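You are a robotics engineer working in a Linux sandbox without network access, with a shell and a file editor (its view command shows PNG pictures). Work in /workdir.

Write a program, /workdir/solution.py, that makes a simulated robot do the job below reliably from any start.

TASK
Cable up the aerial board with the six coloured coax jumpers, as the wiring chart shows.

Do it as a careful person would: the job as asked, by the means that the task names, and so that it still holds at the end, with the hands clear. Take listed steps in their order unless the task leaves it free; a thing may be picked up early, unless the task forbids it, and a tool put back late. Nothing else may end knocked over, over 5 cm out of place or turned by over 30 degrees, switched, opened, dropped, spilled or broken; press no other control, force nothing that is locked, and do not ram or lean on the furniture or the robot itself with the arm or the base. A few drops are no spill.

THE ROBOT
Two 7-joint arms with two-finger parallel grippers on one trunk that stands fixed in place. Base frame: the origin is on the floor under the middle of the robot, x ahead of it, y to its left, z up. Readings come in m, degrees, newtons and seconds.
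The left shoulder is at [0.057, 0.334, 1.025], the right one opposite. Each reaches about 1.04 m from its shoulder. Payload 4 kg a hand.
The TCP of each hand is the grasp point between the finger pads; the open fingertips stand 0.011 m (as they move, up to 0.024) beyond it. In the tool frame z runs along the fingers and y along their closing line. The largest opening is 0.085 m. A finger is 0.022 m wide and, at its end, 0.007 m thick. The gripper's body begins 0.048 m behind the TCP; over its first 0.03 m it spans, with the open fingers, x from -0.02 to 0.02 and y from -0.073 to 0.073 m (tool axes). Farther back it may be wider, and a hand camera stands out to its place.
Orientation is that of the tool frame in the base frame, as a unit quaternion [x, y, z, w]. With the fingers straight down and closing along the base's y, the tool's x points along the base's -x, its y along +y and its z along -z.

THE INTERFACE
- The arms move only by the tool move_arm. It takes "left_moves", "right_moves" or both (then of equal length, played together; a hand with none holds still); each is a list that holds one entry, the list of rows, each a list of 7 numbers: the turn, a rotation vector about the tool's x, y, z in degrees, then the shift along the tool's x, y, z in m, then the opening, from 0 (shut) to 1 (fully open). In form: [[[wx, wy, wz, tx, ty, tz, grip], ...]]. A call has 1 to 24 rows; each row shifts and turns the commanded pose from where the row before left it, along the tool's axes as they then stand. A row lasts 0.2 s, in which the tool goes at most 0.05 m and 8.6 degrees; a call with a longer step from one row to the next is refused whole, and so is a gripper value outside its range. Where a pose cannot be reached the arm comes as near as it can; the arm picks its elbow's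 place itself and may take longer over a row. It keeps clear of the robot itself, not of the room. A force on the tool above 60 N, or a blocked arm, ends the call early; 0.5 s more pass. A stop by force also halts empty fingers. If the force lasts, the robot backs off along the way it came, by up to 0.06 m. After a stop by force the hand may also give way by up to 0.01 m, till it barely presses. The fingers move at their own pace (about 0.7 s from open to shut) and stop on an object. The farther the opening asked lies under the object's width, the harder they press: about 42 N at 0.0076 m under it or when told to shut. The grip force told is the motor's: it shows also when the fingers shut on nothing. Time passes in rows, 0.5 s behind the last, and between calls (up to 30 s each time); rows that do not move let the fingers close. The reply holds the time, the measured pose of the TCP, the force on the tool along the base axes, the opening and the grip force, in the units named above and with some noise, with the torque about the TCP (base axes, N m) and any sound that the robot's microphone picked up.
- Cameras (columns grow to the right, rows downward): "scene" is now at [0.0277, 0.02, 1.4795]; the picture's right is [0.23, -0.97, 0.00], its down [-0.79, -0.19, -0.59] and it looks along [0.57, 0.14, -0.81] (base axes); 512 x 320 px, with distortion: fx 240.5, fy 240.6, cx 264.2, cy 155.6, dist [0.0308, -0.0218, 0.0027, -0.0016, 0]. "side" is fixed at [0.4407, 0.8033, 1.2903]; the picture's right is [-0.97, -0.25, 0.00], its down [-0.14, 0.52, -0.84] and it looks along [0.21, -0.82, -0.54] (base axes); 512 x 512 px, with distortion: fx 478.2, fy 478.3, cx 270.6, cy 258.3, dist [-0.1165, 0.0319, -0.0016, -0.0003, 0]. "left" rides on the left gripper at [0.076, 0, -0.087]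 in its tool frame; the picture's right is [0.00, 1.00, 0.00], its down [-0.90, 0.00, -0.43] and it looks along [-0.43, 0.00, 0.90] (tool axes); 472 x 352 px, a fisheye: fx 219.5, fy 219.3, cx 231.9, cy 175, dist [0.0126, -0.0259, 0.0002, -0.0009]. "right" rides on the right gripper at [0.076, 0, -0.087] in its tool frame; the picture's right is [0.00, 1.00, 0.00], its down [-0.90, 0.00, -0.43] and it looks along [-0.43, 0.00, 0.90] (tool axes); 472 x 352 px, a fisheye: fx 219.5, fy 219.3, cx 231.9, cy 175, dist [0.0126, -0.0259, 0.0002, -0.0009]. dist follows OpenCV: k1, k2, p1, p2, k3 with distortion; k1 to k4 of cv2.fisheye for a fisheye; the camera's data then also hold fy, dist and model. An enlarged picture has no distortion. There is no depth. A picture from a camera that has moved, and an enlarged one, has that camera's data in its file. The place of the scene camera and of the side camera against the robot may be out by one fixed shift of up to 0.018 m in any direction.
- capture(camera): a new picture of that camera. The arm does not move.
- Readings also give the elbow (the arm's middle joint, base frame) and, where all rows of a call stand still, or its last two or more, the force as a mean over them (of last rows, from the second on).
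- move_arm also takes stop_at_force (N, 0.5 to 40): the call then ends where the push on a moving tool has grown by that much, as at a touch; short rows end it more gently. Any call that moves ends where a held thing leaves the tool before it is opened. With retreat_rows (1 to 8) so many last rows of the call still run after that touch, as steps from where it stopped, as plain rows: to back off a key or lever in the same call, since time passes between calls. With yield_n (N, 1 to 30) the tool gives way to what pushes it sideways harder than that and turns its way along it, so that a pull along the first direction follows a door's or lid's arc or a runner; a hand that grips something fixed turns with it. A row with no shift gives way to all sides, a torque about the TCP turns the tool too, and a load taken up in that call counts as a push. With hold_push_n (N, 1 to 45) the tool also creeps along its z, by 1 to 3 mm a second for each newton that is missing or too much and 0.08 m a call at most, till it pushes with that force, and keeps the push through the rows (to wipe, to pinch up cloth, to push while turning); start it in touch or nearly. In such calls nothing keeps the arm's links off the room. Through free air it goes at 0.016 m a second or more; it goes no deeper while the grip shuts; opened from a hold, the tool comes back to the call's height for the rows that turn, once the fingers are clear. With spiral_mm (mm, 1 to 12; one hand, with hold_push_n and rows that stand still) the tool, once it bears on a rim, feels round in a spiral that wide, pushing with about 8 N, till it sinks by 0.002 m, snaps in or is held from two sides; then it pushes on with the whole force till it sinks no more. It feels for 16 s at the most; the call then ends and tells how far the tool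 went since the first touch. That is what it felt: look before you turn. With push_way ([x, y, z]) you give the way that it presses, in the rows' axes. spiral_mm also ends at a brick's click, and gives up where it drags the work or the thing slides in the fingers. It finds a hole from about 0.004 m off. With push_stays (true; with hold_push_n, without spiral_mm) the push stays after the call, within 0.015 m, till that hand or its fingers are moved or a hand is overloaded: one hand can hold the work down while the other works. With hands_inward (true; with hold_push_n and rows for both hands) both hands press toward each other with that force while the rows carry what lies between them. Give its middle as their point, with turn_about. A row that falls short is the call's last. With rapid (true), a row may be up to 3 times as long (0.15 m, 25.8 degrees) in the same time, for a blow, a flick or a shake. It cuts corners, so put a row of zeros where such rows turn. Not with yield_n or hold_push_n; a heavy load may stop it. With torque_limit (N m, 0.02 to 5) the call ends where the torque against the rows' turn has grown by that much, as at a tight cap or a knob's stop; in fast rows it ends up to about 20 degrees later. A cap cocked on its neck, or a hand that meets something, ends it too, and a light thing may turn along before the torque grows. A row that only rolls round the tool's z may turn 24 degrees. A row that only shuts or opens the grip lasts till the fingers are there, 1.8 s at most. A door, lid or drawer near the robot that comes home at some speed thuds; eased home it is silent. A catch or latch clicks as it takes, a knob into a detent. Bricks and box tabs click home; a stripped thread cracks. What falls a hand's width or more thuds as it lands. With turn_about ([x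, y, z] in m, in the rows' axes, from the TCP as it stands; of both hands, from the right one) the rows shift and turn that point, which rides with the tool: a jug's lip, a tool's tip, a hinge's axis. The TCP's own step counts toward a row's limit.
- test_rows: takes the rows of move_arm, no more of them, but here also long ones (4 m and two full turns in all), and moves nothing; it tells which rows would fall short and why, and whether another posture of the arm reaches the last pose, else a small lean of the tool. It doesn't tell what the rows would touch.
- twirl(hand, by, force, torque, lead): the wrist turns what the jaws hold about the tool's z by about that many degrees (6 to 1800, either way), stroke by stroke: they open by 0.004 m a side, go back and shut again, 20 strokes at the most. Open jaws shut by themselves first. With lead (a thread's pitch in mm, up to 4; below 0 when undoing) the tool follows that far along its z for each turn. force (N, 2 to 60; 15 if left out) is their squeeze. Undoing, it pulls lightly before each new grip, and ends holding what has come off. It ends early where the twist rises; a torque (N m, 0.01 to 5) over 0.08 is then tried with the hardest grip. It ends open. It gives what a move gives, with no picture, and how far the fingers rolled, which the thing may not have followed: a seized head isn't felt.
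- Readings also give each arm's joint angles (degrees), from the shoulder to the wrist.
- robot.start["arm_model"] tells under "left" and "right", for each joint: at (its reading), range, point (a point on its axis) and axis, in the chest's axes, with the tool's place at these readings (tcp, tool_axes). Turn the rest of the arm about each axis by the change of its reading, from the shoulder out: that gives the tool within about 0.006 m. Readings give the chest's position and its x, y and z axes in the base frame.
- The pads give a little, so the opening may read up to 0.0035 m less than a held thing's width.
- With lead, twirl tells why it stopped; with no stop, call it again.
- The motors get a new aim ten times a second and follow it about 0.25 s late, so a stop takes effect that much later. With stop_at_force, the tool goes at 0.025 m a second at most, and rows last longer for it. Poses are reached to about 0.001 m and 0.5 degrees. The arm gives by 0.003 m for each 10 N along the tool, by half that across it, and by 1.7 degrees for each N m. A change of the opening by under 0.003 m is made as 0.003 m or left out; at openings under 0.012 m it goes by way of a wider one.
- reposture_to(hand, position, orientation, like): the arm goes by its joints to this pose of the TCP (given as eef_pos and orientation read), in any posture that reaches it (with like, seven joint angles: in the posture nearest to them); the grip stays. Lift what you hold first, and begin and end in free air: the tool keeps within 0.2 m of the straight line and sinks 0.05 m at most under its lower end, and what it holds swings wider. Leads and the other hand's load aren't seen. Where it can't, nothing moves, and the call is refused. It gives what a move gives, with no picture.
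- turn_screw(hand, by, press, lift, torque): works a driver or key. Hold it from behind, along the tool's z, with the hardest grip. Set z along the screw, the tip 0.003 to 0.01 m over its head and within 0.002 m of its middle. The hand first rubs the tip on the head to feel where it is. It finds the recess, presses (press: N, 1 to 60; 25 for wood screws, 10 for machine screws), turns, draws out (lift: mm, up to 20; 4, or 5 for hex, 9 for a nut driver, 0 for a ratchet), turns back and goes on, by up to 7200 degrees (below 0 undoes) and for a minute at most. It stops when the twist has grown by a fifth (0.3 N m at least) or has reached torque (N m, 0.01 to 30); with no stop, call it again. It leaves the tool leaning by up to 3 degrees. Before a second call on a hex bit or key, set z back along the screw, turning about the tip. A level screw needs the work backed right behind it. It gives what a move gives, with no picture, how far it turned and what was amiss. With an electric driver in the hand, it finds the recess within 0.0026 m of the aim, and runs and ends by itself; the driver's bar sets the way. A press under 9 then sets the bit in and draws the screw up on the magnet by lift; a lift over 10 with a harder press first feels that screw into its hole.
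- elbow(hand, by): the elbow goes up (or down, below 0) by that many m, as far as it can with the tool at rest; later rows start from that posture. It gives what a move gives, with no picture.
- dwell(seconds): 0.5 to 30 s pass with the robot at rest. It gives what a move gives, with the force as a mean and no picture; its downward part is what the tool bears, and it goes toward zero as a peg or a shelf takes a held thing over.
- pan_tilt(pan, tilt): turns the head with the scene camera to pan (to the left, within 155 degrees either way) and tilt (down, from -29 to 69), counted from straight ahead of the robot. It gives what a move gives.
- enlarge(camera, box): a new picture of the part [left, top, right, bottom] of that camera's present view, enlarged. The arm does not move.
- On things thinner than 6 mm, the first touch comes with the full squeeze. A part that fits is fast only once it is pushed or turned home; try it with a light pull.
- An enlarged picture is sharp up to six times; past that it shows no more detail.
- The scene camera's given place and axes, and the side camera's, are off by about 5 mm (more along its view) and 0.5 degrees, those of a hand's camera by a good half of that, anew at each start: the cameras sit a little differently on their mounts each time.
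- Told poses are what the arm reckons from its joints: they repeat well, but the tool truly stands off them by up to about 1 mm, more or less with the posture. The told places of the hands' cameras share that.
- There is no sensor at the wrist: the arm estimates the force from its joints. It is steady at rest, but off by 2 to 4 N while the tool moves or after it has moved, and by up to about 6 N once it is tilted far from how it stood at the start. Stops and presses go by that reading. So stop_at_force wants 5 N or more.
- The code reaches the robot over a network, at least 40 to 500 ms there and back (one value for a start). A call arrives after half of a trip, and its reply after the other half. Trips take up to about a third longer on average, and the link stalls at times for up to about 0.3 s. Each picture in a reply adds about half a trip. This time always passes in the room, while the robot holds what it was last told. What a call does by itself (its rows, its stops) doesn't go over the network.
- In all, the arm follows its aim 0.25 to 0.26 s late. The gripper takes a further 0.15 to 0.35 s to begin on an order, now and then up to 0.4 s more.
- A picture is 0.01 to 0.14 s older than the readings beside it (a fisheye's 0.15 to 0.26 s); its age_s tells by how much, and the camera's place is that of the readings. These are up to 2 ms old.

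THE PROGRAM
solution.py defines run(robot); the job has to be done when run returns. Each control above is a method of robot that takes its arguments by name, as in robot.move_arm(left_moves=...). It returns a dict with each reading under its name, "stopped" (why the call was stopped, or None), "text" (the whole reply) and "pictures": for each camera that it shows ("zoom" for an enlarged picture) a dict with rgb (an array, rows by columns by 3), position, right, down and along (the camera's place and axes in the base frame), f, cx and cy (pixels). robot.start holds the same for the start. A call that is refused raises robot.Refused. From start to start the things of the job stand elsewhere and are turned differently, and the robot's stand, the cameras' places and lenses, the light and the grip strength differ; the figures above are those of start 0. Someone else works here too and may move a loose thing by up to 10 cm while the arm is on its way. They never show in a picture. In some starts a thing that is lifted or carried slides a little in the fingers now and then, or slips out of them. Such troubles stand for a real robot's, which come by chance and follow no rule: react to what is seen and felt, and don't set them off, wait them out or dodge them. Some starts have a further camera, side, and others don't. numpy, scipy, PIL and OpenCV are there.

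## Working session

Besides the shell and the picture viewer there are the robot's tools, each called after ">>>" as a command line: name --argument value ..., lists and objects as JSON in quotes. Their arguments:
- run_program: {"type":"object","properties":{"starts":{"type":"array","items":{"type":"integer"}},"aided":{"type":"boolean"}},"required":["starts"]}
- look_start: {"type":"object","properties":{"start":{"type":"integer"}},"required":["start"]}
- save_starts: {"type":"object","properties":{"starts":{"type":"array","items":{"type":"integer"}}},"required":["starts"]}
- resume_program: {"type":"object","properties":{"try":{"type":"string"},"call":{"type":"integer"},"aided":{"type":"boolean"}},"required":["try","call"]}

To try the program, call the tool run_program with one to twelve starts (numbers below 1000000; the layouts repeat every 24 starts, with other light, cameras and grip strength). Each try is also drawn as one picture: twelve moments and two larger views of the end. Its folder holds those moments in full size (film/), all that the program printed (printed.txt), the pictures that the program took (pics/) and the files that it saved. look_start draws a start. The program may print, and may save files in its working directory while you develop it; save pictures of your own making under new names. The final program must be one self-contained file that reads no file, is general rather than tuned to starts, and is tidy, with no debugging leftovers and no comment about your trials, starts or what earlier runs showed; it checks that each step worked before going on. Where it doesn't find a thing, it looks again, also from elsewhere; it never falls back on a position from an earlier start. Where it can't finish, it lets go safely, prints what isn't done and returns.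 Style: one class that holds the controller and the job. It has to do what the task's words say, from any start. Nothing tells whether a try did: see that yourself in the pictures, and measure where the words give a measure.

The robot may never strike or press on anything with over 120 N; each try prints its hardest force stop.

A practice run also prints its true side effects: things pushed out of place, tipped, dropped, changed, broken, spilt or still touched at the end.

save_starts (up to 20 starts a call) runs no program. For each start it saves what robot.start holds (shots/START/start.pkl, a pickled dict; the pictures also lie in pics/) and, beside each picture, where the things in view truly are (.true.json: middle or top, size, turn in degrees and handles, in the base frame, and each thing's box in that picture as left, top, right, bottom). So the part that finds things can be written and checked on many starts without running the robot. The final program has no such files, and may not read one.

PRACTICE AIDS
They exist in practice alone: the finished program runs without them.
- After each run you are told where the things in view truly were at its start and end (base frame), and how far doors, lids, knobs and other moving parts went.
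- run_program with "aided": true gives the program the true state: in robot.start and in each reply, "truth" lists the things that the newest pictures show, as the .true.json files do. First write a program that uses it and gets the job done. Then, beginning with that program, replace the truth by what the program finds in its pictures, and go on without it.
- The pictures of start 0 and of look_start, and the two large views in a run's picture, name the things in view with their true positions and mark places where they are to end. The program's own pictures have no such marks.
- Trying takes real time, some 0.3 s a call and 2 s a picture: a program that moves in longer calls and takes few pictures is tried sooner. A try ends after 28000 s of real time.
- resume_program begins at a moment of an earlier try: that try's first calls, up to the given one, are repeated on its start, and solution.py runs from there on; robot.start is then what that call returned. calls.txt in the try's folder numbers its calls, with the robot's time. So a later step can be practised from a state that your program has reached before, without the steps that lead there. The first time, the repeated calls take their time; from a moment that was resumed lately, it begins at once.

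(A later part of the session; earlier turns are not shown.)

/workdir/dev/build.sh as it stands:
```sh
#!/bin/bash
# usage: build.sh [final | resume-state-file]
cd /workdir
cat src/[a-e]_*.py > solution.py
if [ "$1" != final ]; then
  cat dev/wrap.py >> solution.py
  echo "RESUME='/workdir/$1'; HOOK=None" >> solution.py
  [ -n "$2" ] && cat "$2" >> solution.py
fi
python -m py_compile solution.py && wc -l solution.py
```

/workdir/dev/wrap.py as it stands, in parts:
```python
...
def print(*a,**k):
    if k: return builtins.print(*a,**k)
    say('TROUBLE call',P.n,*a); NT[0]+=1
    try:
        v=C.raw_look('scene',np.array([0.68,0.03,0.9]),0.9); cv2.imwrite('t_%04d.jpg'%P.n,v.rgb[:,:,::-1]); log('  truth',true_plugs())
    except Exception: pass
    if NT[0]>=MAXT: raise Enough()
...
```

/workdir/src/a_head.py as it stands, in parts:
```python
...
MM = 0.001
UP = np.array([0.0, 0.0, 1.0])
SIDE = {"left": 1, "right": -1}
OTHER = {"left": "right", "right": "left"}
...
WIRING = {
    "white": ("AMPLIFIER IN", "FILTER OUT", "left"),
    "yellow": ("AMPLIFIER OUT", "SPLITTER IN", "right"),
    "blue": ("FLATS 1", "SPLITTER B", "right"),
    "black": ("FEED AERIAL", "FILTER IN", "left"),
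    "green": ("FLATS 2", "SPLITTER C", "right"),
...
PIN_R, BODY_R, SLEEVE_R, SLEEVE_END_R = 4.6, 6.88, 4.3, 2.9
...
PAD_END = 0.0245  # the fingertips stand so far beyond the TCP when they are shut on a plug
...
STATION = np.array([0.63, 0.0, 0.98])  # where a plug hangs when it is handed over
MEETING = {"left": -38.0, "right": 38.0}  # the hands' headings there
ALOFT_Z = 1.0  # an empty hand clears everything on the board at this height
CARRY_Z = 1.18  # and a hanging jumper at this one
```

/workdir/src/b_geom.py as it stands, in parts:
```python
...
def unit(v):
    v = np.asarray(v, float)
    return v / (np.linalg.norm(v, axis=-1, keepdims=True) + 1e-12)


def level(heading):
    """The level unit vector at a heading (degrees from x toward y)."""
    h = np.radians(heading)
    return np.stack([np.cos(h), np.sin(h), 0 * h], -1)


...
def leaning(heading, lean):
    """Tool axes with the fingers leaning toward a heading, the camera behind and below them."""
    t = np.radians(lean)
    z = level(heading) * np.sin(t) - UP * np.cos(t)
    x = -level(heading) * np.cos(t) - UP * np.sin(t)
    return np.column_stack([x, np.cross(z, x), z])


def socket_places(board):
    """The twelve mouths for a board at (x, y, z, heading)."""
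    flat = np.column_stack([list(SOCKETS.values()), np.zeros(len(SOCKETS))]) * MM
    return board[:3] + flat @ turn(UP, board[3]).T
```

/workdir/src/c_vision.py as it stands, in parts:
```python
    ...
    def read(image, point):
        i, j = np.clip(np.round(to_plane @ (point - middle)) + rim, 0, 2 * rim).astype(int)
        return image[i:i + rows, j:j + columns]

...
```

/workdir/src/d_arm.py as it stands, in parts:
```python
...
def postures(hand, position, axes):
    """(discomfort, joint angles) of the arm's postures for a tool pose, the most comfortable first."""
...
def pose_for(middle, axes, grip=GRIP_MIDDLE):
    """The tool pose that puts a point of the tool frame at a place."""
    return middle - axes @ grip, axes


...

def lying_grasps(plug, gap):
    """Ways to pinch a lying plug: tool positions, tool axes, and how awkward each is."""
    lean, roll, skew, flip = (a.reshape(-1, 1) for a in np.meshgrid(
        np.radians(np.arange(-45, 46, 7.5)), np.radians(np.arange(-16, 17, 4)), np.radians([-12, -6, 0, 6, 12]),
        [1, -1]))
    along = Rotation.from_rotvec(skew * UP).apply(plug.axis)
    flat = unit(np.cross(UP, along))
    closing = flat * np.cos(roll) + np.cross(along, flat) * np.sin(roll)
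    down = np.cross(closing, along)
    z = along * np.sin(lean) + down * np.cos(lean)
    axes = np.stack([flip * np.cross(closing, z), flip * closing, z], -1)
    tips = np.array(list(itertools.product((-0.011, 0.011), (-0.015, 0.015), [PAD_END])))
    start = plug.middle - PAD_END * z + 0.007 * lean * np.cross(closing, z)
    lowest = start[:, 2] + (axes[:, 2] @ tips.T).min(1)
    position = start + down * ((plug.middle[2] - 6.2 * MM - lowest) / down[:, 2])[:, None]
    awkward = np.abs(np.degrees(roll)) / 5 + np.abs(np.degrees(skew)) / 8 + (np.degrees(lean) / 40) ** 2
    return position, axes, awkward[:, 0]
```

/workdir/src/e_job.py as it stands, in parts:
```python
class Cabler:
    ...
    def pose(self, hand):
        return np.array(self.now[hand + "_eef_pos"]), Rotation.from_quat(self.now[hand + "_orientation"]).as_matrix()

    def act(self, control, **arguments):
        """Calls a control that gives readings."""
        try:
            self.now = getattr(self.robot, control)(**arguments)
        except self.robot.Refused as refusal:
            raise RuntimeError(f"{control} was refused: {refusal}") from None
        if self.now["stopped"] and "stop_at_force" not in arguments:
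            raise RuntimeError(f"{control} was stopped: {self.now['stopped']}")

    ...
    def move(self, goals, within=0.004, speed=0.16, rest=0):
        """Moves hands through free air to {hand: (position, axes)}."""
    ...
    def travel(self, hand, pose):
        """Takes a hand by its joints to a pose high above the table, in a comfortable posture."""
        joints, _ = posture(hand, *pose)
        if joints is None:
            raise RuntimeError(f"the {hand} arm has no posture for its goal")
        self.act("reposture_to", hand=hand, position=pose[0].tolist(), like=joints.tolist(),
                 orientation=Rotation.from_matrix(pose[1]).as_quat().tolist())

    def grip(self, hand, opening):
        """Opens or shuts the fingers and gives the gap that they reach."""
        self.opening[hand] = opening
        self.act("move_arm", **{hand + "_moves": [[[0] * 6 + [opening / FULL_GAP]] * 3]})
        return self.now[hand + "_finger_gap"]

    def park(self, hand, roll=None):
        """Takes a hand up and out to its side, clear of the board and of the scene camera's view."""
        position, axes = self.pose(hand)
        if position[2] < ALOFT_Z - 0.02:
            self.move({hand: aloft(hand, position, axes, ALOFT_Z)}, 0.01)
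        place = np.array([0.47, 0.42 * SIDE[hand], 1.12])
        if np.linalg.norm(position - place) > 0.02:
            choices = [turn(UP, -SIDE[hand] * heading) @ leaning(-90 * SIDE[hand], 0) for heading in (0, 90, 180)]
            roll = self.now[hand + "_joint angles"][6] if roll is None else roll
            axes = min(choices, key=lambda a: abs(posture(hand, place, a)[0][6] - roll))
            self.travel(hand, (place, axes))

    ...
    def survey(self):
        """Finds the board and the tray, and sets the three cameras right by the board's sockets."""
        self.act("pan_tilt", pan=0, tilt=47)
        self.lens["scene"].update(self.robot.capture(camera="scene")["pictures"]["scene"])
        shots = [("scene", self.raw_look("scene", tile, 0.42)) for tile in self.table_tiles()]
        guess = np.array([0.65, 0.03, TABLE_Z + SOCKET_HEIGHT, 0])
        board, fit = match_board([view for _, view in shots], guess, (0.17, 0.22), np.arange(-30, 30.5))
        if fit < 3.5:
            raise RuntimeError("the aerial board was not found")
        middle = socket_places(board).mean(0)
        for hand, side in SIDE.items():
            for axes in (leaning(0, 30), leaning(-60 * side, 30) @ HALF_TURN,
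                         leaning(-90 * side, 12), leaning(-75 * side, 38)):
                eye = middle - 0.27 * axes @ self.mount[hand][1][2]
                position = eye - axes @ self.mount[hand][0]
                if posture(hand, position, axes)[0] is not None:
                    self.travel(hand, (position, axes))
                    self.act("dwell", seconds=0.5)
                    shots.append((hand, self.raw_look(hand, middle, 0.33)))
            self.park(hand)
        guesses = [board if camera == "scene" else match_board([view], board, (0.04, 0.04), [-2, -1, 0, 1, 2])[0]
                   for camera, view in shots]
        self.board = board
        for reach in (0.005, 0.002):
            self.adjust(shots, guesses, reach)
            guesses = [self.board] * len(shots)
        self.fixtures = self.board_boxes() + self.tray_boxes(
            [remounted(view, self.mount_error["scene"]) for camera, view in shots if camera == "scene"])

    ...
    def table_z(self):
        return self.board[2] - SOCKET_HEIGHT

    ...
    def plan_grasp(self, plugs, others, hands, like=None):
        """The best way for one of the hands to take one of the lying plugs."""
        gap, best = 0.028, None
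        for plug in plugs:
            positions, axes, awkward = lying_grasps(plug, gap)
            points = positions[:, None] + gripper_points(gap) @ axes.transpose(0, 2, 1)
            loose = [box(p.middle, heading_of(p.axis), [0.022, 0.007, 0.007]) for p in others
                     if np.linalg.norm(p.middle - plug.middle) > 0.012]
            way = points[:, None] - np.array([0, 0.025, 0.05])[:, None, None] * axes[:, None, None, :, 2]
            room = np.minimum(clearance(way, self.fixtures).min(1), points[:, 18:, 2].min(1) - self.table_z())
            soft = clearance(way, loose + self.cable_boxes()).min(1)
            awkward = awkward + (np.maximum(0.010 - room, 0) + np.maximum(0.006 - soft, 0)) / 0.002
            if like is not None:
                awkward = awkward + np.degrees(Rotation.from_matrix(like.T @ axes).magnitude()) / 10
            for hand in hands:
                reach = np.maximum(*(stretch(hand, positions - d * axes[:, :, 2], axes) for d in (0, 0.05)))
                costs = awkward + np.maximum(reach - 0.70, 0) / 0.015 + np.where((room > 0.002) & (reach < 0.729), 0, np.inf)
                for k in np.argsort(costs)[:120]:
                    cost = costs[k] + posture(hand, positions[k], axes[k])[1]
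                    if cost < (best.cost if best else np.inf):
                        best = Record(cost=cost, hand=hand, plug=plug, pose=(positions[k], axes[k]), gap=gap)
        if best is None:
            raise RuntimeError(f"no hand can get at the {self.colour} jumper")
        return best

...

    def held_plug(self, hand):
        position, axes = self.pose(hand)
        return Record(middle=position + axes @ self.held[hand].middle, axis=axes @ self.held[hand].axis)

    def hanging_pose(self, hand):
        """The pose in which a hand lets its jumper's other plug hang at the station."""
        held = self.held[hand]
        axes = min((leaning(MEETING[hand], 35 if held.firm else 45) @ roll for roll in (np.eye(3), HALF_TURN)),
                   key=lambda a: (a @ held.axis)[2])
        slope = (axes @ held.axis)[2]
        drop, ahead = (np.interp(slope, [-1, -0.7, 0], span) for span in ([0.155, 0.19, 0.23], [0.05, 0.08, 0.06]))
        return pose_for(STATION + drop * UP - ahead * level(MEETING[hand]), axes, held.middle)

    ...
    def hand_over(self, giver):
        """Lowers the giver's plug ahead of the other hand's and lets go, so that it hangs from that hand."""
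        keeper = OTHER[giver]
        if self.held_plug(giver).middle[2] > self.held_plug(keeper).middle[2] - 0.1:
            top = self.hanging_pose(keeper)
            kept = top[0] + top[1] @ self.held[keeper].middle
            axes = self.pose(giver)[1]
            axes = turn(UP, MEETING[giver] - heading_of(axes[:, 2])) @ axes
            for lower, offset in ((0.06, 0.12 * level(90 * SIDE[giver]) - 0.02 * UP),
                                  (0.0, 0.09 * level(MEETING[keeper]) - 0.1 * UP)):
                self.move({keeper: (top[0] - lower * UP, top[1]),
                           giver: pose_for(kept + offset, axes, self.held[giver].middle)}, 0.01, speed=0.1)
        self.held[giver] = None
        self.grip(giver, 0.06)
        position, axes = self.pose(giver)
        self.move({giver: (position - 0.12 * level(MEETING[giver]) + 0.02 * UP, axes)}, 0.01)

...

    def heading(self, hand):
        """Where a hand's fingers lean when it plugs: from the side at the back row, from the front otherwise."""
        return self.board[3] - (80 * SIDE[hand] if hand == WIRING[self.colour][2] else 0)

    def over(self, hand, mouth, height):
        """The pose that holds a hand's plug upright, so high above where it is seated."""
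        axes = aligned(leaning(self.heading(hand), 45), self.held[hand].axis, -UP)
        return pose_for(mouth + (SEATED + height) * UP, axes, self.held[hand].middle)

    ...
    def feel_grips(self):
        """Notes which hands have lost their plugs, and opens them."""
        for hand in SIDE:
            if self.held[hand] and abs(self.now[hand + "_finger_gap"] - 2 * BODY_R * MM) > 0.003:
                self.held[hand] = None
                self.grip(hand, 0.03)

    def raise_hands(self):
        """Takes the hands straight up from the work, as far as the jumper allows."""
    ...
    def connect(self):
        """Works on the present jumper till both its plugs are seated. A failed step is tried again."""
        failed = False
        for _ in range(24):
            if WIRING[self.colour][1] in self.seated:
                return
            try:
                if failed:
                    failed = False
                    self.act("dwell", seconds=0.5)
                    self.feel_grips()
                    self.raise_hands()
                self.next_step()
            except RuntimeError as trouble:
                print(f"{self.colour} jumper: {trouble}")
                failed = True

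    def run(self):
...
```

```bash
cd /workdir && python - <<'E'
def sub(path,a,b):
    s=open(path).read(); assert s.count(a)==1,(path,a,s.count(a)); open(path,'w').write(s.replace(a,b))
J='src/e_job.py'
s=open(J).read()
i=s.index('        joints, _ = posture(hand, *pose)'); j=s.index('    def grip(self')
s=s[:i]+'''        for _, joints in postures(hand, *pose):
            try:
                return self.act("reposture_to", hand=hand, position=pose[0].tolist(), like=joints.tolist(),
                                orientation=Rotation.from_matrix(pose[1]).as_quat().tolist())
            except self.robot.Refused:
                continue
        raise RuntimeError(f"the {hand} arm finds no way to its goal")

'''+s[j:]
open(J,'w').write(s)
sub(J,'''        try:
            self.now = getattr(self.robot, control)(**arguments)
        except self.robot.Refused as refusal:
            raise RuntimeError(f"{control} was refused: {refusal}") from None
''','''        self.now = getattr(self.robot, control)(**arguments)
''')
sub(J,'abs(posture(hand, place, a)[0][6] - roll)','abs(postures(hand, place, a)[0][1][6] - roll)')
sub(J,'if posture(hand, position, axes)[0] is not None:','if postures(hand, position, axes):')
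sub(J,'''                    cost = costs[k] + posture(hand, positions[k], axes[k])[1]
''','''                    cost = costs[k] + min([c for c, _ in postures(hand, positions[k], axes[k])], default=np.inf)
''')
sub(J,'''            except RuntimeError as trouble:
                print(f"{self.colour} jumper: {trouble}")
                failed = True
''','''            except (RuntimeError, self.robot.Refused) as trouble:
                print(f"{self.colour} jumper: {trouble}")
                failed = True
        self.let_go()

    def let_go(self):
        """Leaves a held jumper hanging from its seated plug, or else lays it on the table beside the board."""
        self.feel_grips()
        if all(self.held.values()):
            self.hand_over(min(SIDE, key=lambda hand: self.held_plug(hand).middle[2]))
        for hand, side in SIDE.items():
            if self.held[hand] and WIRING[self.colour][0] not in self.seated:
                self.park(OTHER[hand])
                spot = socket_places(self.board).mean(0) + 0.245 * level(self.board[3] + 90 * side)
                axes = leaning(-90 * side, 10)
                self.travel(hand, (np.append(spot[:2] + [0.08, 0], CARRY_Z), axes))
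                self.move({hand: (np.append(spot[:2], self.table_z() + 0.06), axes)}, 0.01, speed=0.1)
            self.held[hand] = None
            self.grip(hand, 0.03)
        self.raise_hands()
''')
E
sed -i 's/MAXT=8/MAXT=5/' dev/wrap.py; dev/build.sh
```

```text
1188 solution.py
```

>>> run_program --starts '[4,5]' --aided true

```text
start 4: the program ran to its end; ended at 221 s after 137 calls; force stops 0; side effects: white jumper a is still touched; white jumper b is still touched; picture: runs/020_start4/film.png
truly, at the start (base frame, m): black coax jumper middle [0.586, 0.261, 0.743]; black coax plug middle [0.669, 0.295, 0.747], turned -76.0 degrees; black coax plug middle [0.675, 0.247, 0.747], turned 94.0 degrees; white coax jumper middle [0.807, -0.048, 0.743]; white coax plug middle [0.862, -0.119, 0.747], turned 21.0 degrees; white coax plug middle [0.817, -0.137, 0.747], turned 22.0 degrees; yellow coax jumper middle [0.837, 0.269, 0.743]; yellow coax plug middle [0.748, 0.283, 0.747], turned -117.0 degrees; yellow coax plug middle [0.769, 0.327, 0.747], turned -117.0 degrees; red coax jumper middle [0.544, -0.241, 0.743]; red coax plug middle [0.632, -0.223, 0.747], turned -92.0 degrees; red coax plug middle [0.629, -0.271, 0.747], turned -93.0 degrees; blue coax jumper middle [0.854, 0.114, 0.743]; blue coax plug middle [0.818, 0.196, 0.747], turned 12.0 degrees; blue coax plug middle [0.866, 0.203, 0.747], turned 10.0 degrees; green coax jumper middle [0.801, -0.235, 0.743]
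truly, at the end (base frame, m): black coax jumper middle [0.586, 0.261, 0.743]; black coax plug middle [0.669, 0.295, 0.747], turned -76.0 degrees; black coax plug middle [0.675, 0.247, 0.747], turned 94.0 degrees; white coax jumper middle [0.639, 0.088, 1.065]; white coax plug middle [0.696, 0.106, 0.983], turned 107.0 degrees; white coax plug middle [0.579, 0.111, 1.004], turned 159.0 degrees; yellow coax jumper middle [0.837, 0.269, 0.743]; yellow coax plug middle [0.748, 0.283, 0.747], turned -117.0 degrees; yellow coax plug middle [0.769, 0.327, 0.747], turned -117.0 degrees; red coax jumper middle [0.544, -0.241, 0.743]; red coax plug middle [0.632, -0.223, 0.747], turned -92.0 degrees; red coax plug middle [0.629, -0.271, 0.747], turned -93.0 degrees; blue coax jumper middle [0.854, 0.114, 0.743]; blue coax plug middle [0.818, 0.196, 0.747], turned 12.0 degrees; blue coax plug middle [0.866, 0.203, 0.747], turned 10.0 degrees; green coax jumper middle [0.801, -0.235, 0.743]
TROUBLE call 53 white jumper: move_arm was stopped: stopped in row 3 (right hand): the held thing left the tool; the commanded pose is now the measured one
TROUBLE call 74 white jumper: move_arm was stopped: stopped in row 4 (right hand): the held thing left the tool; the commanded pose is now the measured one
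TROUBLE call 126 white jumper: a hand fell short of its goal
TROUBLE call 131 white jumper: a hand fell short of its goal
TROUBLE call 136 white jumper: a hand fell short of its goal
end: calls 137 clock 220.5 seated 0

start 5: the program ran to its end; ended at 189 s after 115 calls; force stops 0; side effects: white jumper a is still touched; white jumper b is still touched; picture: runs/020_start5/film.png
truly, at the start (base frame, m): black coax jumper middle [0.584, 0.357, 0.743]; black coax plug middle [0.672, 0.365, 0.747], turned -77.0 degrees; black coax plug middle [0.664, 0.318, 0.747], turned 77.0 degrees; white coax jumper middle [0.841, 0.095, 0.743]; white coax plug middle [0.869, 0.011, 0.747], turned 92.0 degrees; white coax plug middle [0.821, 0.008, 0.747], turned 2.0 degrees; yellow coax jumper middle [0.848, 0.33, 0.743]; yellow coax plug middle [0.768, 0.289, 0.747], turned -81.0 degrees; yellow coax plug middle [0.759, 0.336, 0.747], turned -80.0 degrees; red coax jumper middle [0.58, -0.193, 0.743]; red coax plug middle [0.669, -0.187, 0.747], turned -100.0 degrees; red coax plug middle [0.659, -0.234, 0.747], turned -101.0 degrees; blue coax jumper middle [0.854, 0.101, 0.744]; blue coax plug middle [0.803, 0.174, 0.747], turned -78.0 degrees; blue coax plug middle [0.848, 0.19, 0.747], turned -161.0 degrees; green coax jumper middle [0.886, -0.197, 0.743]
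truly, at the end (base frame, m): black coax jumper middle [0.584, 0.357, 0.743]; black coax plug middle [0.672, 0.365, 0.747], turned -77.0 degrees; black coax plug middle [0.664, 0.318, 0.747], turned 77.0 degrees; white coax jumper middle [0.651, 0.146, 1.072]; white coax plug middle [0.701, 0.141, 0.982], turned 121.0 degrees; white coax plug middle [0.59, 0.126, 1.008], turned -153.0 degrees; yellow coax jumper middle [0.848, 0.33, 0.743]; yellow coax plug middle [0.768, 0.289, 0.747], turned -81.0 degrees; yellow coax plug middle [0.759, 0.336, 0.747], turned -80.0 degrees; red coax jumper middle [0.58, -0.193, 0.743]; red coax plug middle [0.669, -0.187, 0.747], turned -100.0 degrees; red coax plug middle [0.659, -0.234, 0.747], turned -101.0 degrees; blue coax jumper middle [0.844, 0.101, 0.743]; blue coax plug middle [0.808, 0.18, 0.747], turned 8.0 degrees; blue coax plug middle [0.849, 0.19, 0.747], turned -171.0 degrees; green coax jumper middle [0.886, -0.197, 0.743]
TROUBLE call 87 white jumper: a hand fell short of its goal
TROUBLE call 92 white jumper: a hand fell short of its goal
TROUBLE call 97 white jumper: a hand fell short of its goal
TROUBLE call 102 white jumper: a hand fell short of its goal
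TROUBLE call 107 white jumper: a hand fell short of its goal
end: calls 108 clock 188.7 seated 0
```

```bash
cd /workdir; sed -n '/== step/,$p' runs/020_start4/log.txt | cut -c1-180 | head -140
```

```text
39 74 == step white {'left': None, 'right': None} 0
39 74 pick_up
44 74   lying [ 0.8596 -0.1176  0.7474] -67 0.57 err [-2.4  1.4  0.4] tilt 90
45 74   lying [ 0.8595 -0.1177  0.7474] -68 0.57 err [-2.5  1.3  0.4] tilt 90
45 74   lying [ 0.8153 -0.1358  0.7474] -68 0.56 err [-1.7  1.2  0.4] tilt 90
45 74   grasp right 3.3 [ 0.8109 -0.1421  0.7701] z [ 0.203   0.2248 -0.953 ] y [-0.8888 -0.366  -0.2756] x [ 0.4108 -0.903  -0.1255] D 0.700
46 84    move right 3 [0.47, -0.4201, 1.12] [-26.  16. -19.  76.   5.  90. -82.] [1.1, 0.9, -0.3] 0.028
47 87    reposture right [ 0.801 -0.153  1.   ] [  6.  51.  -8.  41.  -5.  65. -75.] [  6.  51.  -9.  41.  -5.  65. -74.]
48 90    move right 8 [0.8013, -0.1524, 0.8166] [  7.  67.  -7.  39.  -5.  62. -74.] [0.6, -0.7, 2.6] 0.028
49 90   lying [ 0.8166 -0.1359  0.7474] -68 0.45 err [-0.4  1.1  0.4] tilt 90
49 90   grasp right 3.4 [ 0.8121 -0.1421  0.7701] z [ 0.2048  0.2231 -0.953 ] y [-0.8918 -0.3589 -0.2756] x [ 0.4035 -0.9063 -0.1255] D 0.701
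50 92    move right 2 [0.8094, -0.1457, 0.7842] [  8.  70.  -6.  37.  -6.  59. -74.] [-0.2, -0.3, 2.7] 0.028
51 93    move right 1 [0.8114, -0.1423, 0.771] [  8.  71.  -6.  36.  -6.  58. -74.] [2.1, -0.6, 1.7] 0.028
52 95    move right 3 [0.8114, -0.1426, 0.7713] [  8.  71.  -6.  36.  -6.  58. -74.] [1.7, 0.2, 1.7] 0.0128
53 97   ! move_arm stopped in row 3 (right hand): the held thing left the tool; the commanded pose is now the measured one |  | ['stopped in row 3 (right hand): the held thing left
53 97    move right 3 [0.8034, -0.1519, 0.8093] [  7.  67.  -6.  40.  -6.  60. -73.] [1.1, 0.2, 1.0] 0.0
53 97 TROUBLE call 53 white jumper: move_arm was stopped: stopped in row 3 (right hand): the held thing left the tool; the commanded pose is now the measured one
54 97   truth [(array([ 0.862, -0.119,  0.747]), 90), (array([ 0.832, -0.129,  0.747]), 90)]
56 100    move right 3 [0.8034, -0.1519, 0.8093] [  7.  67.  -7.  40.  -6.  60. -73.] [1.1, 0.2, 1.0] 0.03
57 102    move right 4 [0.7908, -0.1657, 0.8665] [  6.  61.  -7.  42.  -6.  64. -73.] [2.0, 1.6, -0.2] 0.03
58 104    move right 5 [0.791, -0.1656, 0.9998] [  6.  52.  -6.  38.  -7.  70. -74.] [1.7, 0.6, 0.9] 0.03
58 104 == step white {'left': None, 'right': None} 0
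58 104 pick_up
59 106    reposture right [ 0.47 -0.42  1.12] [-26.  15. -20.  76.   5.  90. -83.] [-26.  15. -19.  76.   5.  89. -82.]
64 106   lying [ 0.8598 -0.1176  0.7474] -68 0.58 err [-2.2  1.4  0.4] tilt 90
64 106   lying [ 0.8302 -0.1275  0.7474] -55 0.57 err [-1.8  1.5  0.4] tilt 90
65 106   lying [ 0.83   -0.1276  0.7474] -54 0.58 err [-2.   1.4  0.4] tilt 90
65 106   lying [ 0.8598 -0.1177  0.7474] -68 0.57 err [-2.2  1.3  0.4] tilt 90
65 106   grasp right 5.0 [ 0.8179 -0.1233  0.7706] z [ 0.4128 -0.1136 -0.9037] y [-0.655  -0.7265 -0.2079] x [ 0.6329 -0.6777  0.3743] D 0.677
66 113    move right 3 [0.4701, -0.4199, 1.1202] [-26.  16. -19.  75.   5.  90. -82.] [0.4, 0.6, 0.7] 0.0268
67 116    reposture right [ 0.797 -0.118  1.   ] [ 20.  52.  -8.  40.  25.  66. -74.] [ 19.  52. -10.  40.  26.  66. -74.]
68 118    move right 8 [0.7972, -0.1173, 0.8157] [ 20.  62.  -6.  53.  27.  48. -81.] [2.0, -0.5, 1.1] 0.0268
69 118   lying [ 0.8612 -0.118   0.7474] -69 0.51 err [-0.8  1.   0.4] tilt 90
69 118   lying [ 0.8313 -0.1277  0.7474] -55 0.46 err [-0.7  1.3  0.4] tilt 90
69 118   grasp right 5.5 [ 0.8193 -0.1233  0.7706] z [ 0.4115 -0.1183 -0.9037] y [-0.6633 -0.7189 -0.2079] x [ 0.6251 -0.685   0.3743] D 0.679
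70 120    move right 2 [0.8137, -0.1218, 0.7842] [ 20.  67.  -5.  47.  27.  49. -80.] [-0.7, -0.4, 3.6] 0.0268
71 122    move right 1 [0.819, -0.1232, 0.7701] [ 19.  68.  -5.  47.  27.  47. -81.] [-0.5, 0.2, 4.3] 0.0268
72 123    move right 3 [0.8186, -0.1223, 0.771] [ 19.  68.  -5.  47.  27.  47. -81.] [-0.9, 0.5, 4.0] 0.0132
73 125    move right 3 [0.8016, -0.1182, 0.8067] [ 20.  63.  -5.  51.  26.  48. -82.] [-0.3, 0.5, 0.2] 0.0128
74 126   ! move_arm stopped in row 4 (right hand): the held thing left the tool; the commanded pose is now the measured one |  | ['stopped in row 4 (right hand): the held thing lef
74 126    move right 17 [0.8026, -0.118, 0.8403] [ 20.  60.  -4.  52.  26.  48. -81.] [2.1, 1.4, 0.2] 0.0
74 126 TROUBLE call 74 white jumper: move_arm was stopped: stopped in row 4 (right hand): the held thing left the tool; the commanded pose is now the measured one
75 126   truth [(array([ 0.862, -0.119,  0.747]), 90), (array([ 0.825, -0.133,  0.747]), 88)]
77 130    move right 3 [0.8025, -0.118, 0.8401] [ 20.  60.  -5.  52.  26.  49. -81.] [1.1, -0.1, -0.4] 0.03
78 131    move right 4 [0.7762, -0.1114, 0.8946] [ 22.  54.  -4.  56.  25.  51. -81.] [2.2, 0.5, 1.8] 0.03
79 133    move right 4 [0.7763, -0.1118, 0.9991] [ 21.  50.  -6.  44.  22.  66. -75.] [0.8, 0.4, 1.1] 0.03
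79 133 == step white {'left': None, 'right': None} 0
79 133 pick_up
80 136    reposture right [ 0.47 -0.42  1.12] [-26.  15. -20.  76.   5.  90. -83.] [-26.  16. -19.  76.   5.  90. -82.]
85 136   lying [ 0.8596 -0.1175  0.7474] -68 0.57 err [-2.4  1.5  0.4] tilt 90
85 136   lying [ 0.8239 -0.1319  0.7474] -61 0.52 err [-1.1  1.1  0.4] tilt 88
86 136   lying [ 0.8238 -0.1318  0.7474] -61 0.59 err [-1.2  1.2  0.4] tilt 88
86 136   lying [ 0.8599 -0.1177  0.7474] -68 0.57 err [-2.1  1.3  0.4] tilt 90
86 136   grasp right 3.5 [ 0.8185 -0.1348  0.7689] z [ 0.2408  0.1341 -0.9613] y [-0.8398 -0.4677 -0.2756] x [ 0.4865 -0.8737 -0.    ] D 0.703
87 142    move right 3 [0.4704, -0.4202, 1.12] [-26.  16. -19.  75.   5.  90. -82.] [0.4, -0.3, 0.3] 0.0268
88 145    reposture right [ 0.806 -0.142  1.   ] [ 10.  52.  -8.  40.   2.  64. -75.] [ 10.  52.  -8.  40.   2.  64. -74.]
89 148    move right 8 [0.8062, -0.1418, 0.8168] [ 10.  66.  -7.  39.   1.  60. -73.] [-0.5, -0.6, 2.8] 0.0268
90 148   lying [ 0.8244 -0.1319  0.7474] -60 0.45 err [-0.6  1.1  0.4] tilt 88
90 148   grasp right 3.7 [ 0.8191 -0.135   0.7689] z [ 0.238   0.1391 -0.9613] y [-0.8298 -0.4852 -0.2756] x [ 0.5047 -0.8633  0.    ] D 0.704
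91 149    move right 2 [0.8154, -0.137, 0.7837] [ 11.  70.  -7.  36.   1.  59. -72.] [1.8, -0.4, 1.5] 0.0268
92 151    move right 1 [0.8191, -0.1348, 0.7687] [ 11.  72.  -7.  35.   1.  58. -72.] [0.6, 0.6, 1.5] 0.0268
93 152    move right 3 [0.819, -0.1348, 0.7686] [ 11.  72.  -7.  35.   1.  58. -72.] [0.7, 0.5, 1.7] 0.0136
94 154    move right 3 [0.8061, -0.1335, 0.8037] [ 11.  68.  -6.  38.   1.  59. -72.] [-3.0, 6.7, -4.7] 0.0136
95 155    move right 1 [0.812, -0.1467, 0.81] [ 10.  67.  -6.  39.   1.  58. -71.] [0.9, 0.3, 0.9] 0.0136
96 156    move right 1 [0.8105, -0.141, 0.8078] [ 10.  67.  -6.  38.   1.  59. -72.] [1.6, -0.7, 1.5] 0.0136
97 160    move right 17 [0.8093, -0.1425, 1.1795] [  9.  40.  -7.  38.  -2.  63. -71.] [0.6, 1.2, 2.2] 0.0136
97 160 == step white {'left': None, 'right': False} 0
97 160 take_hanging left
98 165    reposture right [ 0.555 -0.058  1.185] [  75.   10.   62.   92.  -34.   44. -143.] [  74.    7.   58.   93.  -30.   44. -145.]
99 167    move left 3 [0.4698, 0.4201, 1.1199] [-26.  16. -19.  76.   5.  90. -82.] [0.5, -0.8, -0.1] 0.0604
100 172    reposture left [0.519 0.087 1.047] [  79.   14.   69.  118.  -70.   30. -103.] [  78.   10.   66.  119.  -66.   28. -104.]
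101 174    move left 3 [0.5347, 0.0752, 1.0371] [  74.   15.   64.  118.  -72.   30. -101.] [-0.2, -2.4, 1.1] 0.0604
102 174   hanging [ 0.6353 -0.0058  0.9837] [-0.0973 -0.1237 -0.9875] 9 0.37 err [-4.7  4.2  2.7] tilt 8
103 177    move left 6 [0.6092, 0.0234, 1.0284] [  58.   30.   57.  102.  -81.   47. -105.] [-0.4, -2.4, 0.4] 0.0604
104 177   hanging [ 0.6376 -0.0077  0.9833] [-0.0949 -0.1129 -0.9891] 8 0.42 err [-2.4  2.3  2.3] tilt 8
105 180    move left 7 [0.6302, 0.0015, 1.0012] [  56.   35.   54.   99.  -86.   47. -104.] [-0.4, -2.7, 0.4] 0.0604
106 180   hanging [ 0.6382 -0.0087  0.9826] [-0.0844 -0.1117 -0.9902] 8 0.42 err [-1.8  1.3  1.6] tilt 8
107 183    move left 3 [0.6302, 0.0014, 1.0015] [  56.   35.   54.   99.  -86.   46. -104.] [-0.3, -2.7, 0.4] 0.014
108 183   held left [ 4.   0.6 23.6] ang 51.5 True score 0.29 tilt 11 err [-0.3  0.9  1.2] tilt 9
108 183 == step white {'left': True, 'right': False} 0
108 183 hand_over right
109 185    move left 6 [0.5785, 0.0396, 1.1013] [  72.   26.   72.   90.  -51.   57. -132.] [1.4, -2.4, -2.5] 0.014
109 185    move right 6 [0.5745, -0.0966, 1.1355] [  63.   10.   56.  100.  -44.   40. -128.] [1.0, 0.7, 4.0] 0.0136
110 188    move left 7 [0.5793, 0.039, 1.1614] [  72.   25.   74.   80.  -47.   65. -138.] [-0.1, -1.7, -1.9] 0.014
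110 188    move right 7 [0.6479, -0.0315, 1.0558] [  53.   27.   47.   95.  -66.   38. -114.] [1.2, 1.1, 4.0] 0.0136
111 189    move right 3 [0.6475, -0.0314, 1.056] [  53.   27.   47.   95.  -66.   37. -114.] [1.2, 1.2, 3.8] 0.0604
112 191    move right 4 [0.5519, -0.1049, 1.0768] [  59.    9.   50.  112.  -56.   31. -113.] [0.8, 1.4, 1.6] 0.0604
112 191 == step white {'left': True, 'right': None} 0
112 191 take_hanging right
113 192    move right 3 [0.5525, -0.105, 1.0765] [  59.    9.   50.  112.  -55.   31. -113.] [0.9, 1.3, 1.3] 0.0604
114 194    reposture right [ 0.519 -0.087  1.047] [  79.   14.   69.  118.  -70.   30. -103.] [  78.   10.   67.  120.  -66.   27. -104.]
115 196    move right 3 [0.5351, -0.0743, 1.0366] [  74.   15.   64.  118.  -72.   30. -101.] [0.4, 0.3, 1.9] 0.0604
116 196   hanging [ 0.6038 -0.0212  0.9861] [-0.2343 -0.105  -0.9665] 15 0.55 err [-1.2  0.8  1.1] tilt 14
117 198    move right 5 [0.5845, -0.0404, 1.04] [  63.   31.   63.   90.  -54.   57. -130.] [0.4, 1.5, 0.9] 0.0604
118 198   hanging [ 0.603  -0.0225  0.9882] [-0.23   -0.1117 -0.9667] 15 0.48 err [-2.  -0.5  3.2] tilt 14
119 201    move right 6 [0.5987, -0.0273, 1.0084] [  61.   34.   60.   90.  -58.   54. -127.] [-0.5, 1.4, 1.7] 0.0604
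120 201   hanging [ 0.6048 -0.0214  0.9862] [-0.2787 -0.1486 -0.9488] 18 0.57 err [-0.2  0.6  1.2] tilt 14
121 204    move right 3 [0.5988, -0.0273, 1.0084] [  61.   34.   60.   90.  -58.   54. -127.] [-0.5, 1.5, 1.7] 0.014
122 204   held right [ 3.5  0.4 24.7] ang 47.5 True score 0.40 tilt 17 err [0.2 1.  0.4] tilt 14
122 204 == step white {'left': True, 'right': True} 0
122 204 carry_to_board
123 206    move left 6 [0.6219, 0.0668, 1.0577] [  61.   26.   61.  101.  -72.   43. -106.] [0.1, -3.2, 0.1] 0.014
123 206    move right 6 [0.6217, -0.0666, 1.0573] [  58.   25.   56.  101.  -70.   41. -106.] [1.0, 1.0, 1.2] 0.014
124 210    move left 12 [0.6908, 0.1216, 1.0025] [ 18.  48.  42.  72. -82.  87. -68.] [-2.2, -3.6, -0.7] 0.014
124 210    move right 12 [0.5631, 0.1103, 1.0237] [  92.   82.  120.   87.  -86.   73. -176.] [-0.8, -0.3, 2.5] 0.014
125 210    move left 3 [0.6913, 0.1223, 1.0008] [ 17.  49.  42.  71. -82.  87. -68.] [-1.5, -2.9, -1.9] 0.014
125 210    move right 3 [0.5633, 0.1101, 1.0239] [  92.   82.  120.   87.  -86.   73. -176.] [-0.9, -0.2, 2.5] 0.014
126 211    move left 3 [0.6925, 0.123, 1.0022] [ 17.  49.  41.  70. -81.  88. -69.] [-1.0, -2.7, -1.1] 0.014
126 211    move right 3 [0.5633, 0.11, 1.0238] [  92.   82.  120.   87.  -86.   73. -176.] [-0.8, -0.2, 2.5] 0.014
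126 211 TROUBLE call 126 white jumper: a hand fell short of its goal
127 211   truth [(array([0.696, 0.107, 0.983]), 7), (array([0.579, 0.111, 1.003]), 4)]
128 213 == step white {'left': True, 'right': True} 0
128 213 carry_to_board
129 214    move left 3 [0.692, 0.1236, 1.0012] [ 17.  49.  41.  71. -82.  87. -68.] [-0.7, -4.1, -1.5] 0.014
129 214    move right 3 [0.5633, 0.11, 1.0238] [  92.   82.  120.   87.  -86.   73. -176.] [-0.8, -0.2, 2.5] 0.014
130 215    move left 3 [0.6922, 0.1233, 1.0017] [ 17.  49.  41.  71. -82.  88. -68.] [-2.0, -2.5, -1.4] 0.014
130 215    move right 3 [0.5633, 0.1101, 1.0238] [  92.   82.  120.   87.  -86.   73. -176.] [-0.8, -0.3, 2.5] 0.014
131 216    move left 3 [0.6921, 0.1231, 1.0016] [ 17.  49.  41.  70. -81.  88. -69.] [-1.9, -2.0, -0.8] 0.014
131 216    move right 3 [0.5633, 0.1101, 1.0238] [  92.   82.  120.   87.  -86.   73. -176.] [-0.9, -0.3, 2.5] 0.014
131 216 TROUBLE call 131 white jumper: a hand fell short of its goal
132 216   truth [(array([0.696, 0.107, 0.983]), 7), (array([0.579, 0.111, 1.003]), 4)]
133 218 == step white {'left': True, 'right': True} 0
133 218 carry_to_board
134 219    move left 3 [0.6919, 0.1232, 1.0015] [ 17.  49.  41.  71. -82.  87. -69.] [-0.9, -2.2, -1.1] 0.014
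134 219    move right 3 [0.5633, 0.11, 1.0238] [  92.   82.  120.   87.  -86.   73. -176.] [-0.8, -0.3, 2.5] 0.014
135 220    move left 3 [0.6918, 0.123, 1.0] [ 17.  49.  41.  71. -82.  87. -68.] [-1.2, -2.7, 0.0] 0.014
135 220    move right 3 [0.5633, 0.11, 1.0238] [  92.   82.  120.   87.  -86.   73. -176.] [-0.9, -0.3, 2.5] 0.014
136 220    move left 3 [0.6921, 0.1228, 1.0017] [ 17.  49.  41.  71. -82.  87. -68.] [-0.9, -2.6, -0.9] 0.014
136 220    move right 3 [0.5633, 0.1101, 1.0238] [  92.   82.  120.   87.  -86.   73. -176.] [-0.9, -0.3, 2.5] 0.014
136 220 TROUBLE call 136 white jumper: a hand fell short of its goal
137 220   truth [(array([0.696, 0.106, 0.983]), 8), (array([0.579, 0.111, 1.003]), 4)]
137 220 end: calls 137 clock 220.5 seated 0
```

```bash
cd /workdir && python - <<'E'
def sub(path,a,b):
    s=open(path).read(); assert s.count(a)==1,(path,a,s.count(a)); open(path,'w').write(s.replace(a,b))
J='src/e_job.py'
sub('src/a_head.py','''MEETING = {"left": -38.0, "right": 38.0}  # the hands' headings there\n''','')
s=open(J).read()
s=s.replace('MEETING[hand]','self.heading(hand)').replace('MEETING[giver]','self.heading(giver)').replace('MEETING[keeper]','self.heading(keeper)')
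i=s.index('    def heading(self, hand):'); j=s.index('    def over(')
h=s[i:j]; s=s[:i]+s[j:]
s=s.replace('    def held_plug(self',h+'    def held_plug(self')
open(J,'w').write(s)
sub(J,'''            for lower, offset in ((0.06, 0.12 * level(90 * SIDE[giver]) - 0.02 * UP),
                                  (0.0, 0.09 * level(self.heading(keeper)) - 0.1 * UP)):''','''            ahead = level(self.heading(keeper))
            for lower, offset in ((0.06, 0.12 * unit(ahead - level(self.heading(giver))) - 0.02 * UP),
                                  (0.0, 0.09 * ahead - 0.1 * UP)):''')
sub(J,'''            self.move({hand: pose_for(STATION + 0.06 * (UP + level(90 * side)), leaning(self.heading(hand), 45))
                       for hand, side in SIDE.items()}, 0.01, speed=0.1)''','''            middle = np.mean(list(places.values()), 0)
            self.move({hand: self.over(hand, STATION + place - middle, 0.04) for hand, place in places.items()},
                      0.01, speed=0.1)''')
s=open('src/d_arm.py').read()
i=s.index('def lying_grasps')
s=s[:i]+'''def lying_grasps(plug):
    """Ways to pinch a lying plug: tool positions, tool axes, openings, and how awkward each way is.

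    The hand may lean along the plug, roll round it and stand askew to it. The lowest corner of the
    shut fingers comes level with the plug's underside.
    """
    lean, roll, skew, flip = (a.reshape(-1, 1) for a in np.meshgrid(
        np.radians(np.arange(-45, 46, 9)), np.radians(np.arange(-15, 16, 5)), np.radians(np.arange(-24, 25, 8)), [1, -1]))
    along = Rotation.from_rotvec(skew * UP).apply(plug.axis)
    flat = unit(np.cross(UP, along))
    closing = flat * np.cos(roll) + np.cross(along, flat) * np.sin(roll)
    down = np.cross(closing, along)
    z = along * np.sin(lean) + down * np.cos(lean)
    axes = np.stack([flip * np.cross(closing, z), flip * closing, z], -1)
    depth = BODY_R * MM - 0.014 * np.abs(np.sin(roll))
    position = (plug.middle - 0.002 * along - PAD_END * z + 0.011 * np.clip(3 * lean, -1, 1) * np.cross(closing, z))
    corner = (position - plug.middle + PAD_END * z - 0.011 * np.sign(lean) * np.cross(closing, z))
    position = position + down * (depth - (corner * down).sum(-1, keepdims=True))
    awkward = (np.degrees(roll) / 7) ** 2 + (np.degrees(skew) / 14) ** 2 + (np.degrees(lean) / 40) ** 2
    return position, axes, 0.025 + 0.02 * np.abs(np.tan(skew[:, 0])), awkward[:, 0]
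'''
open('src/d_arm.py','w').write(s)
E
cat > dev/t5.py <<'E'
exec(open('/workdir/dev/lib.py').read())
p=Record(middle=np.array([0,0,0.00688]),axis=level(0))
P,A,G,W=lying_grasps(p)
tips=np.array(list(itertools.product((-0.011, 0.011), (-0.014, 0.014), [PAD_END])))
T=P[:,None]+tips@A.transpose(0,2,1)
low=T[:,:,2].min(1); print(low.min(),low.max())
for k in range(len(P)):
    if abs(A[k][0,1])<1e-6 and abs(A[k][2,1])<1e-6 and A[k][1,1]>0:
        # contact stretch along the plug axis
        s=np.linspace(-25,25,501)*MM; q=(p.middle+s[:,None]*p.axis-P[k])@A[k]; m=(np.abs(q[:,0])<0.011)&(q[:,2]<PAD_END)
        print(A[k][:,2],s[m].min()*1000,s[m].max()*1000,low[k]*1000)
E
python dev/t5.py
```

```text
-0.015556349186081609 0.00011096368370269033
[-0.707  0.    -0.707] 4.900000000000002 25.0 -15.556349186081603
[-0.588  0.    -0.809] 3.0 25.0 -12.931275550414595
[-0.454  0.    -0.891] 1.6000000000000014 25.0 -9.987790994253158
[-0.309  0.    -0.951] -0.29999999999999716 22.700000000000006 -6.7983738762347725
[-0.156  0.    -0.988] -6.599999999999998 15.600000000000001 -3.441558230872936
[ 0.  0. -1.] -13.000000000000002 9.000000000000002 6.8833827526759706e-12
[ 0.156  0.    -0.988] -19.6 2.6000000000000014 -3.441558230872936
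[ 0.309  0.    -0.951] -25.0 -3.6999999999999993 -6.7983738762347725
[ 0.454  0.    -0.891] -25.0 -5.599999999999998 -9.987790994253158
[ 0.588  0.    -0.809] -25.0 -7.0 -12.931275550414595
[ 0.707  0.    -0.707] -25.0 -8.899999999999999 -15.556349186081603
```

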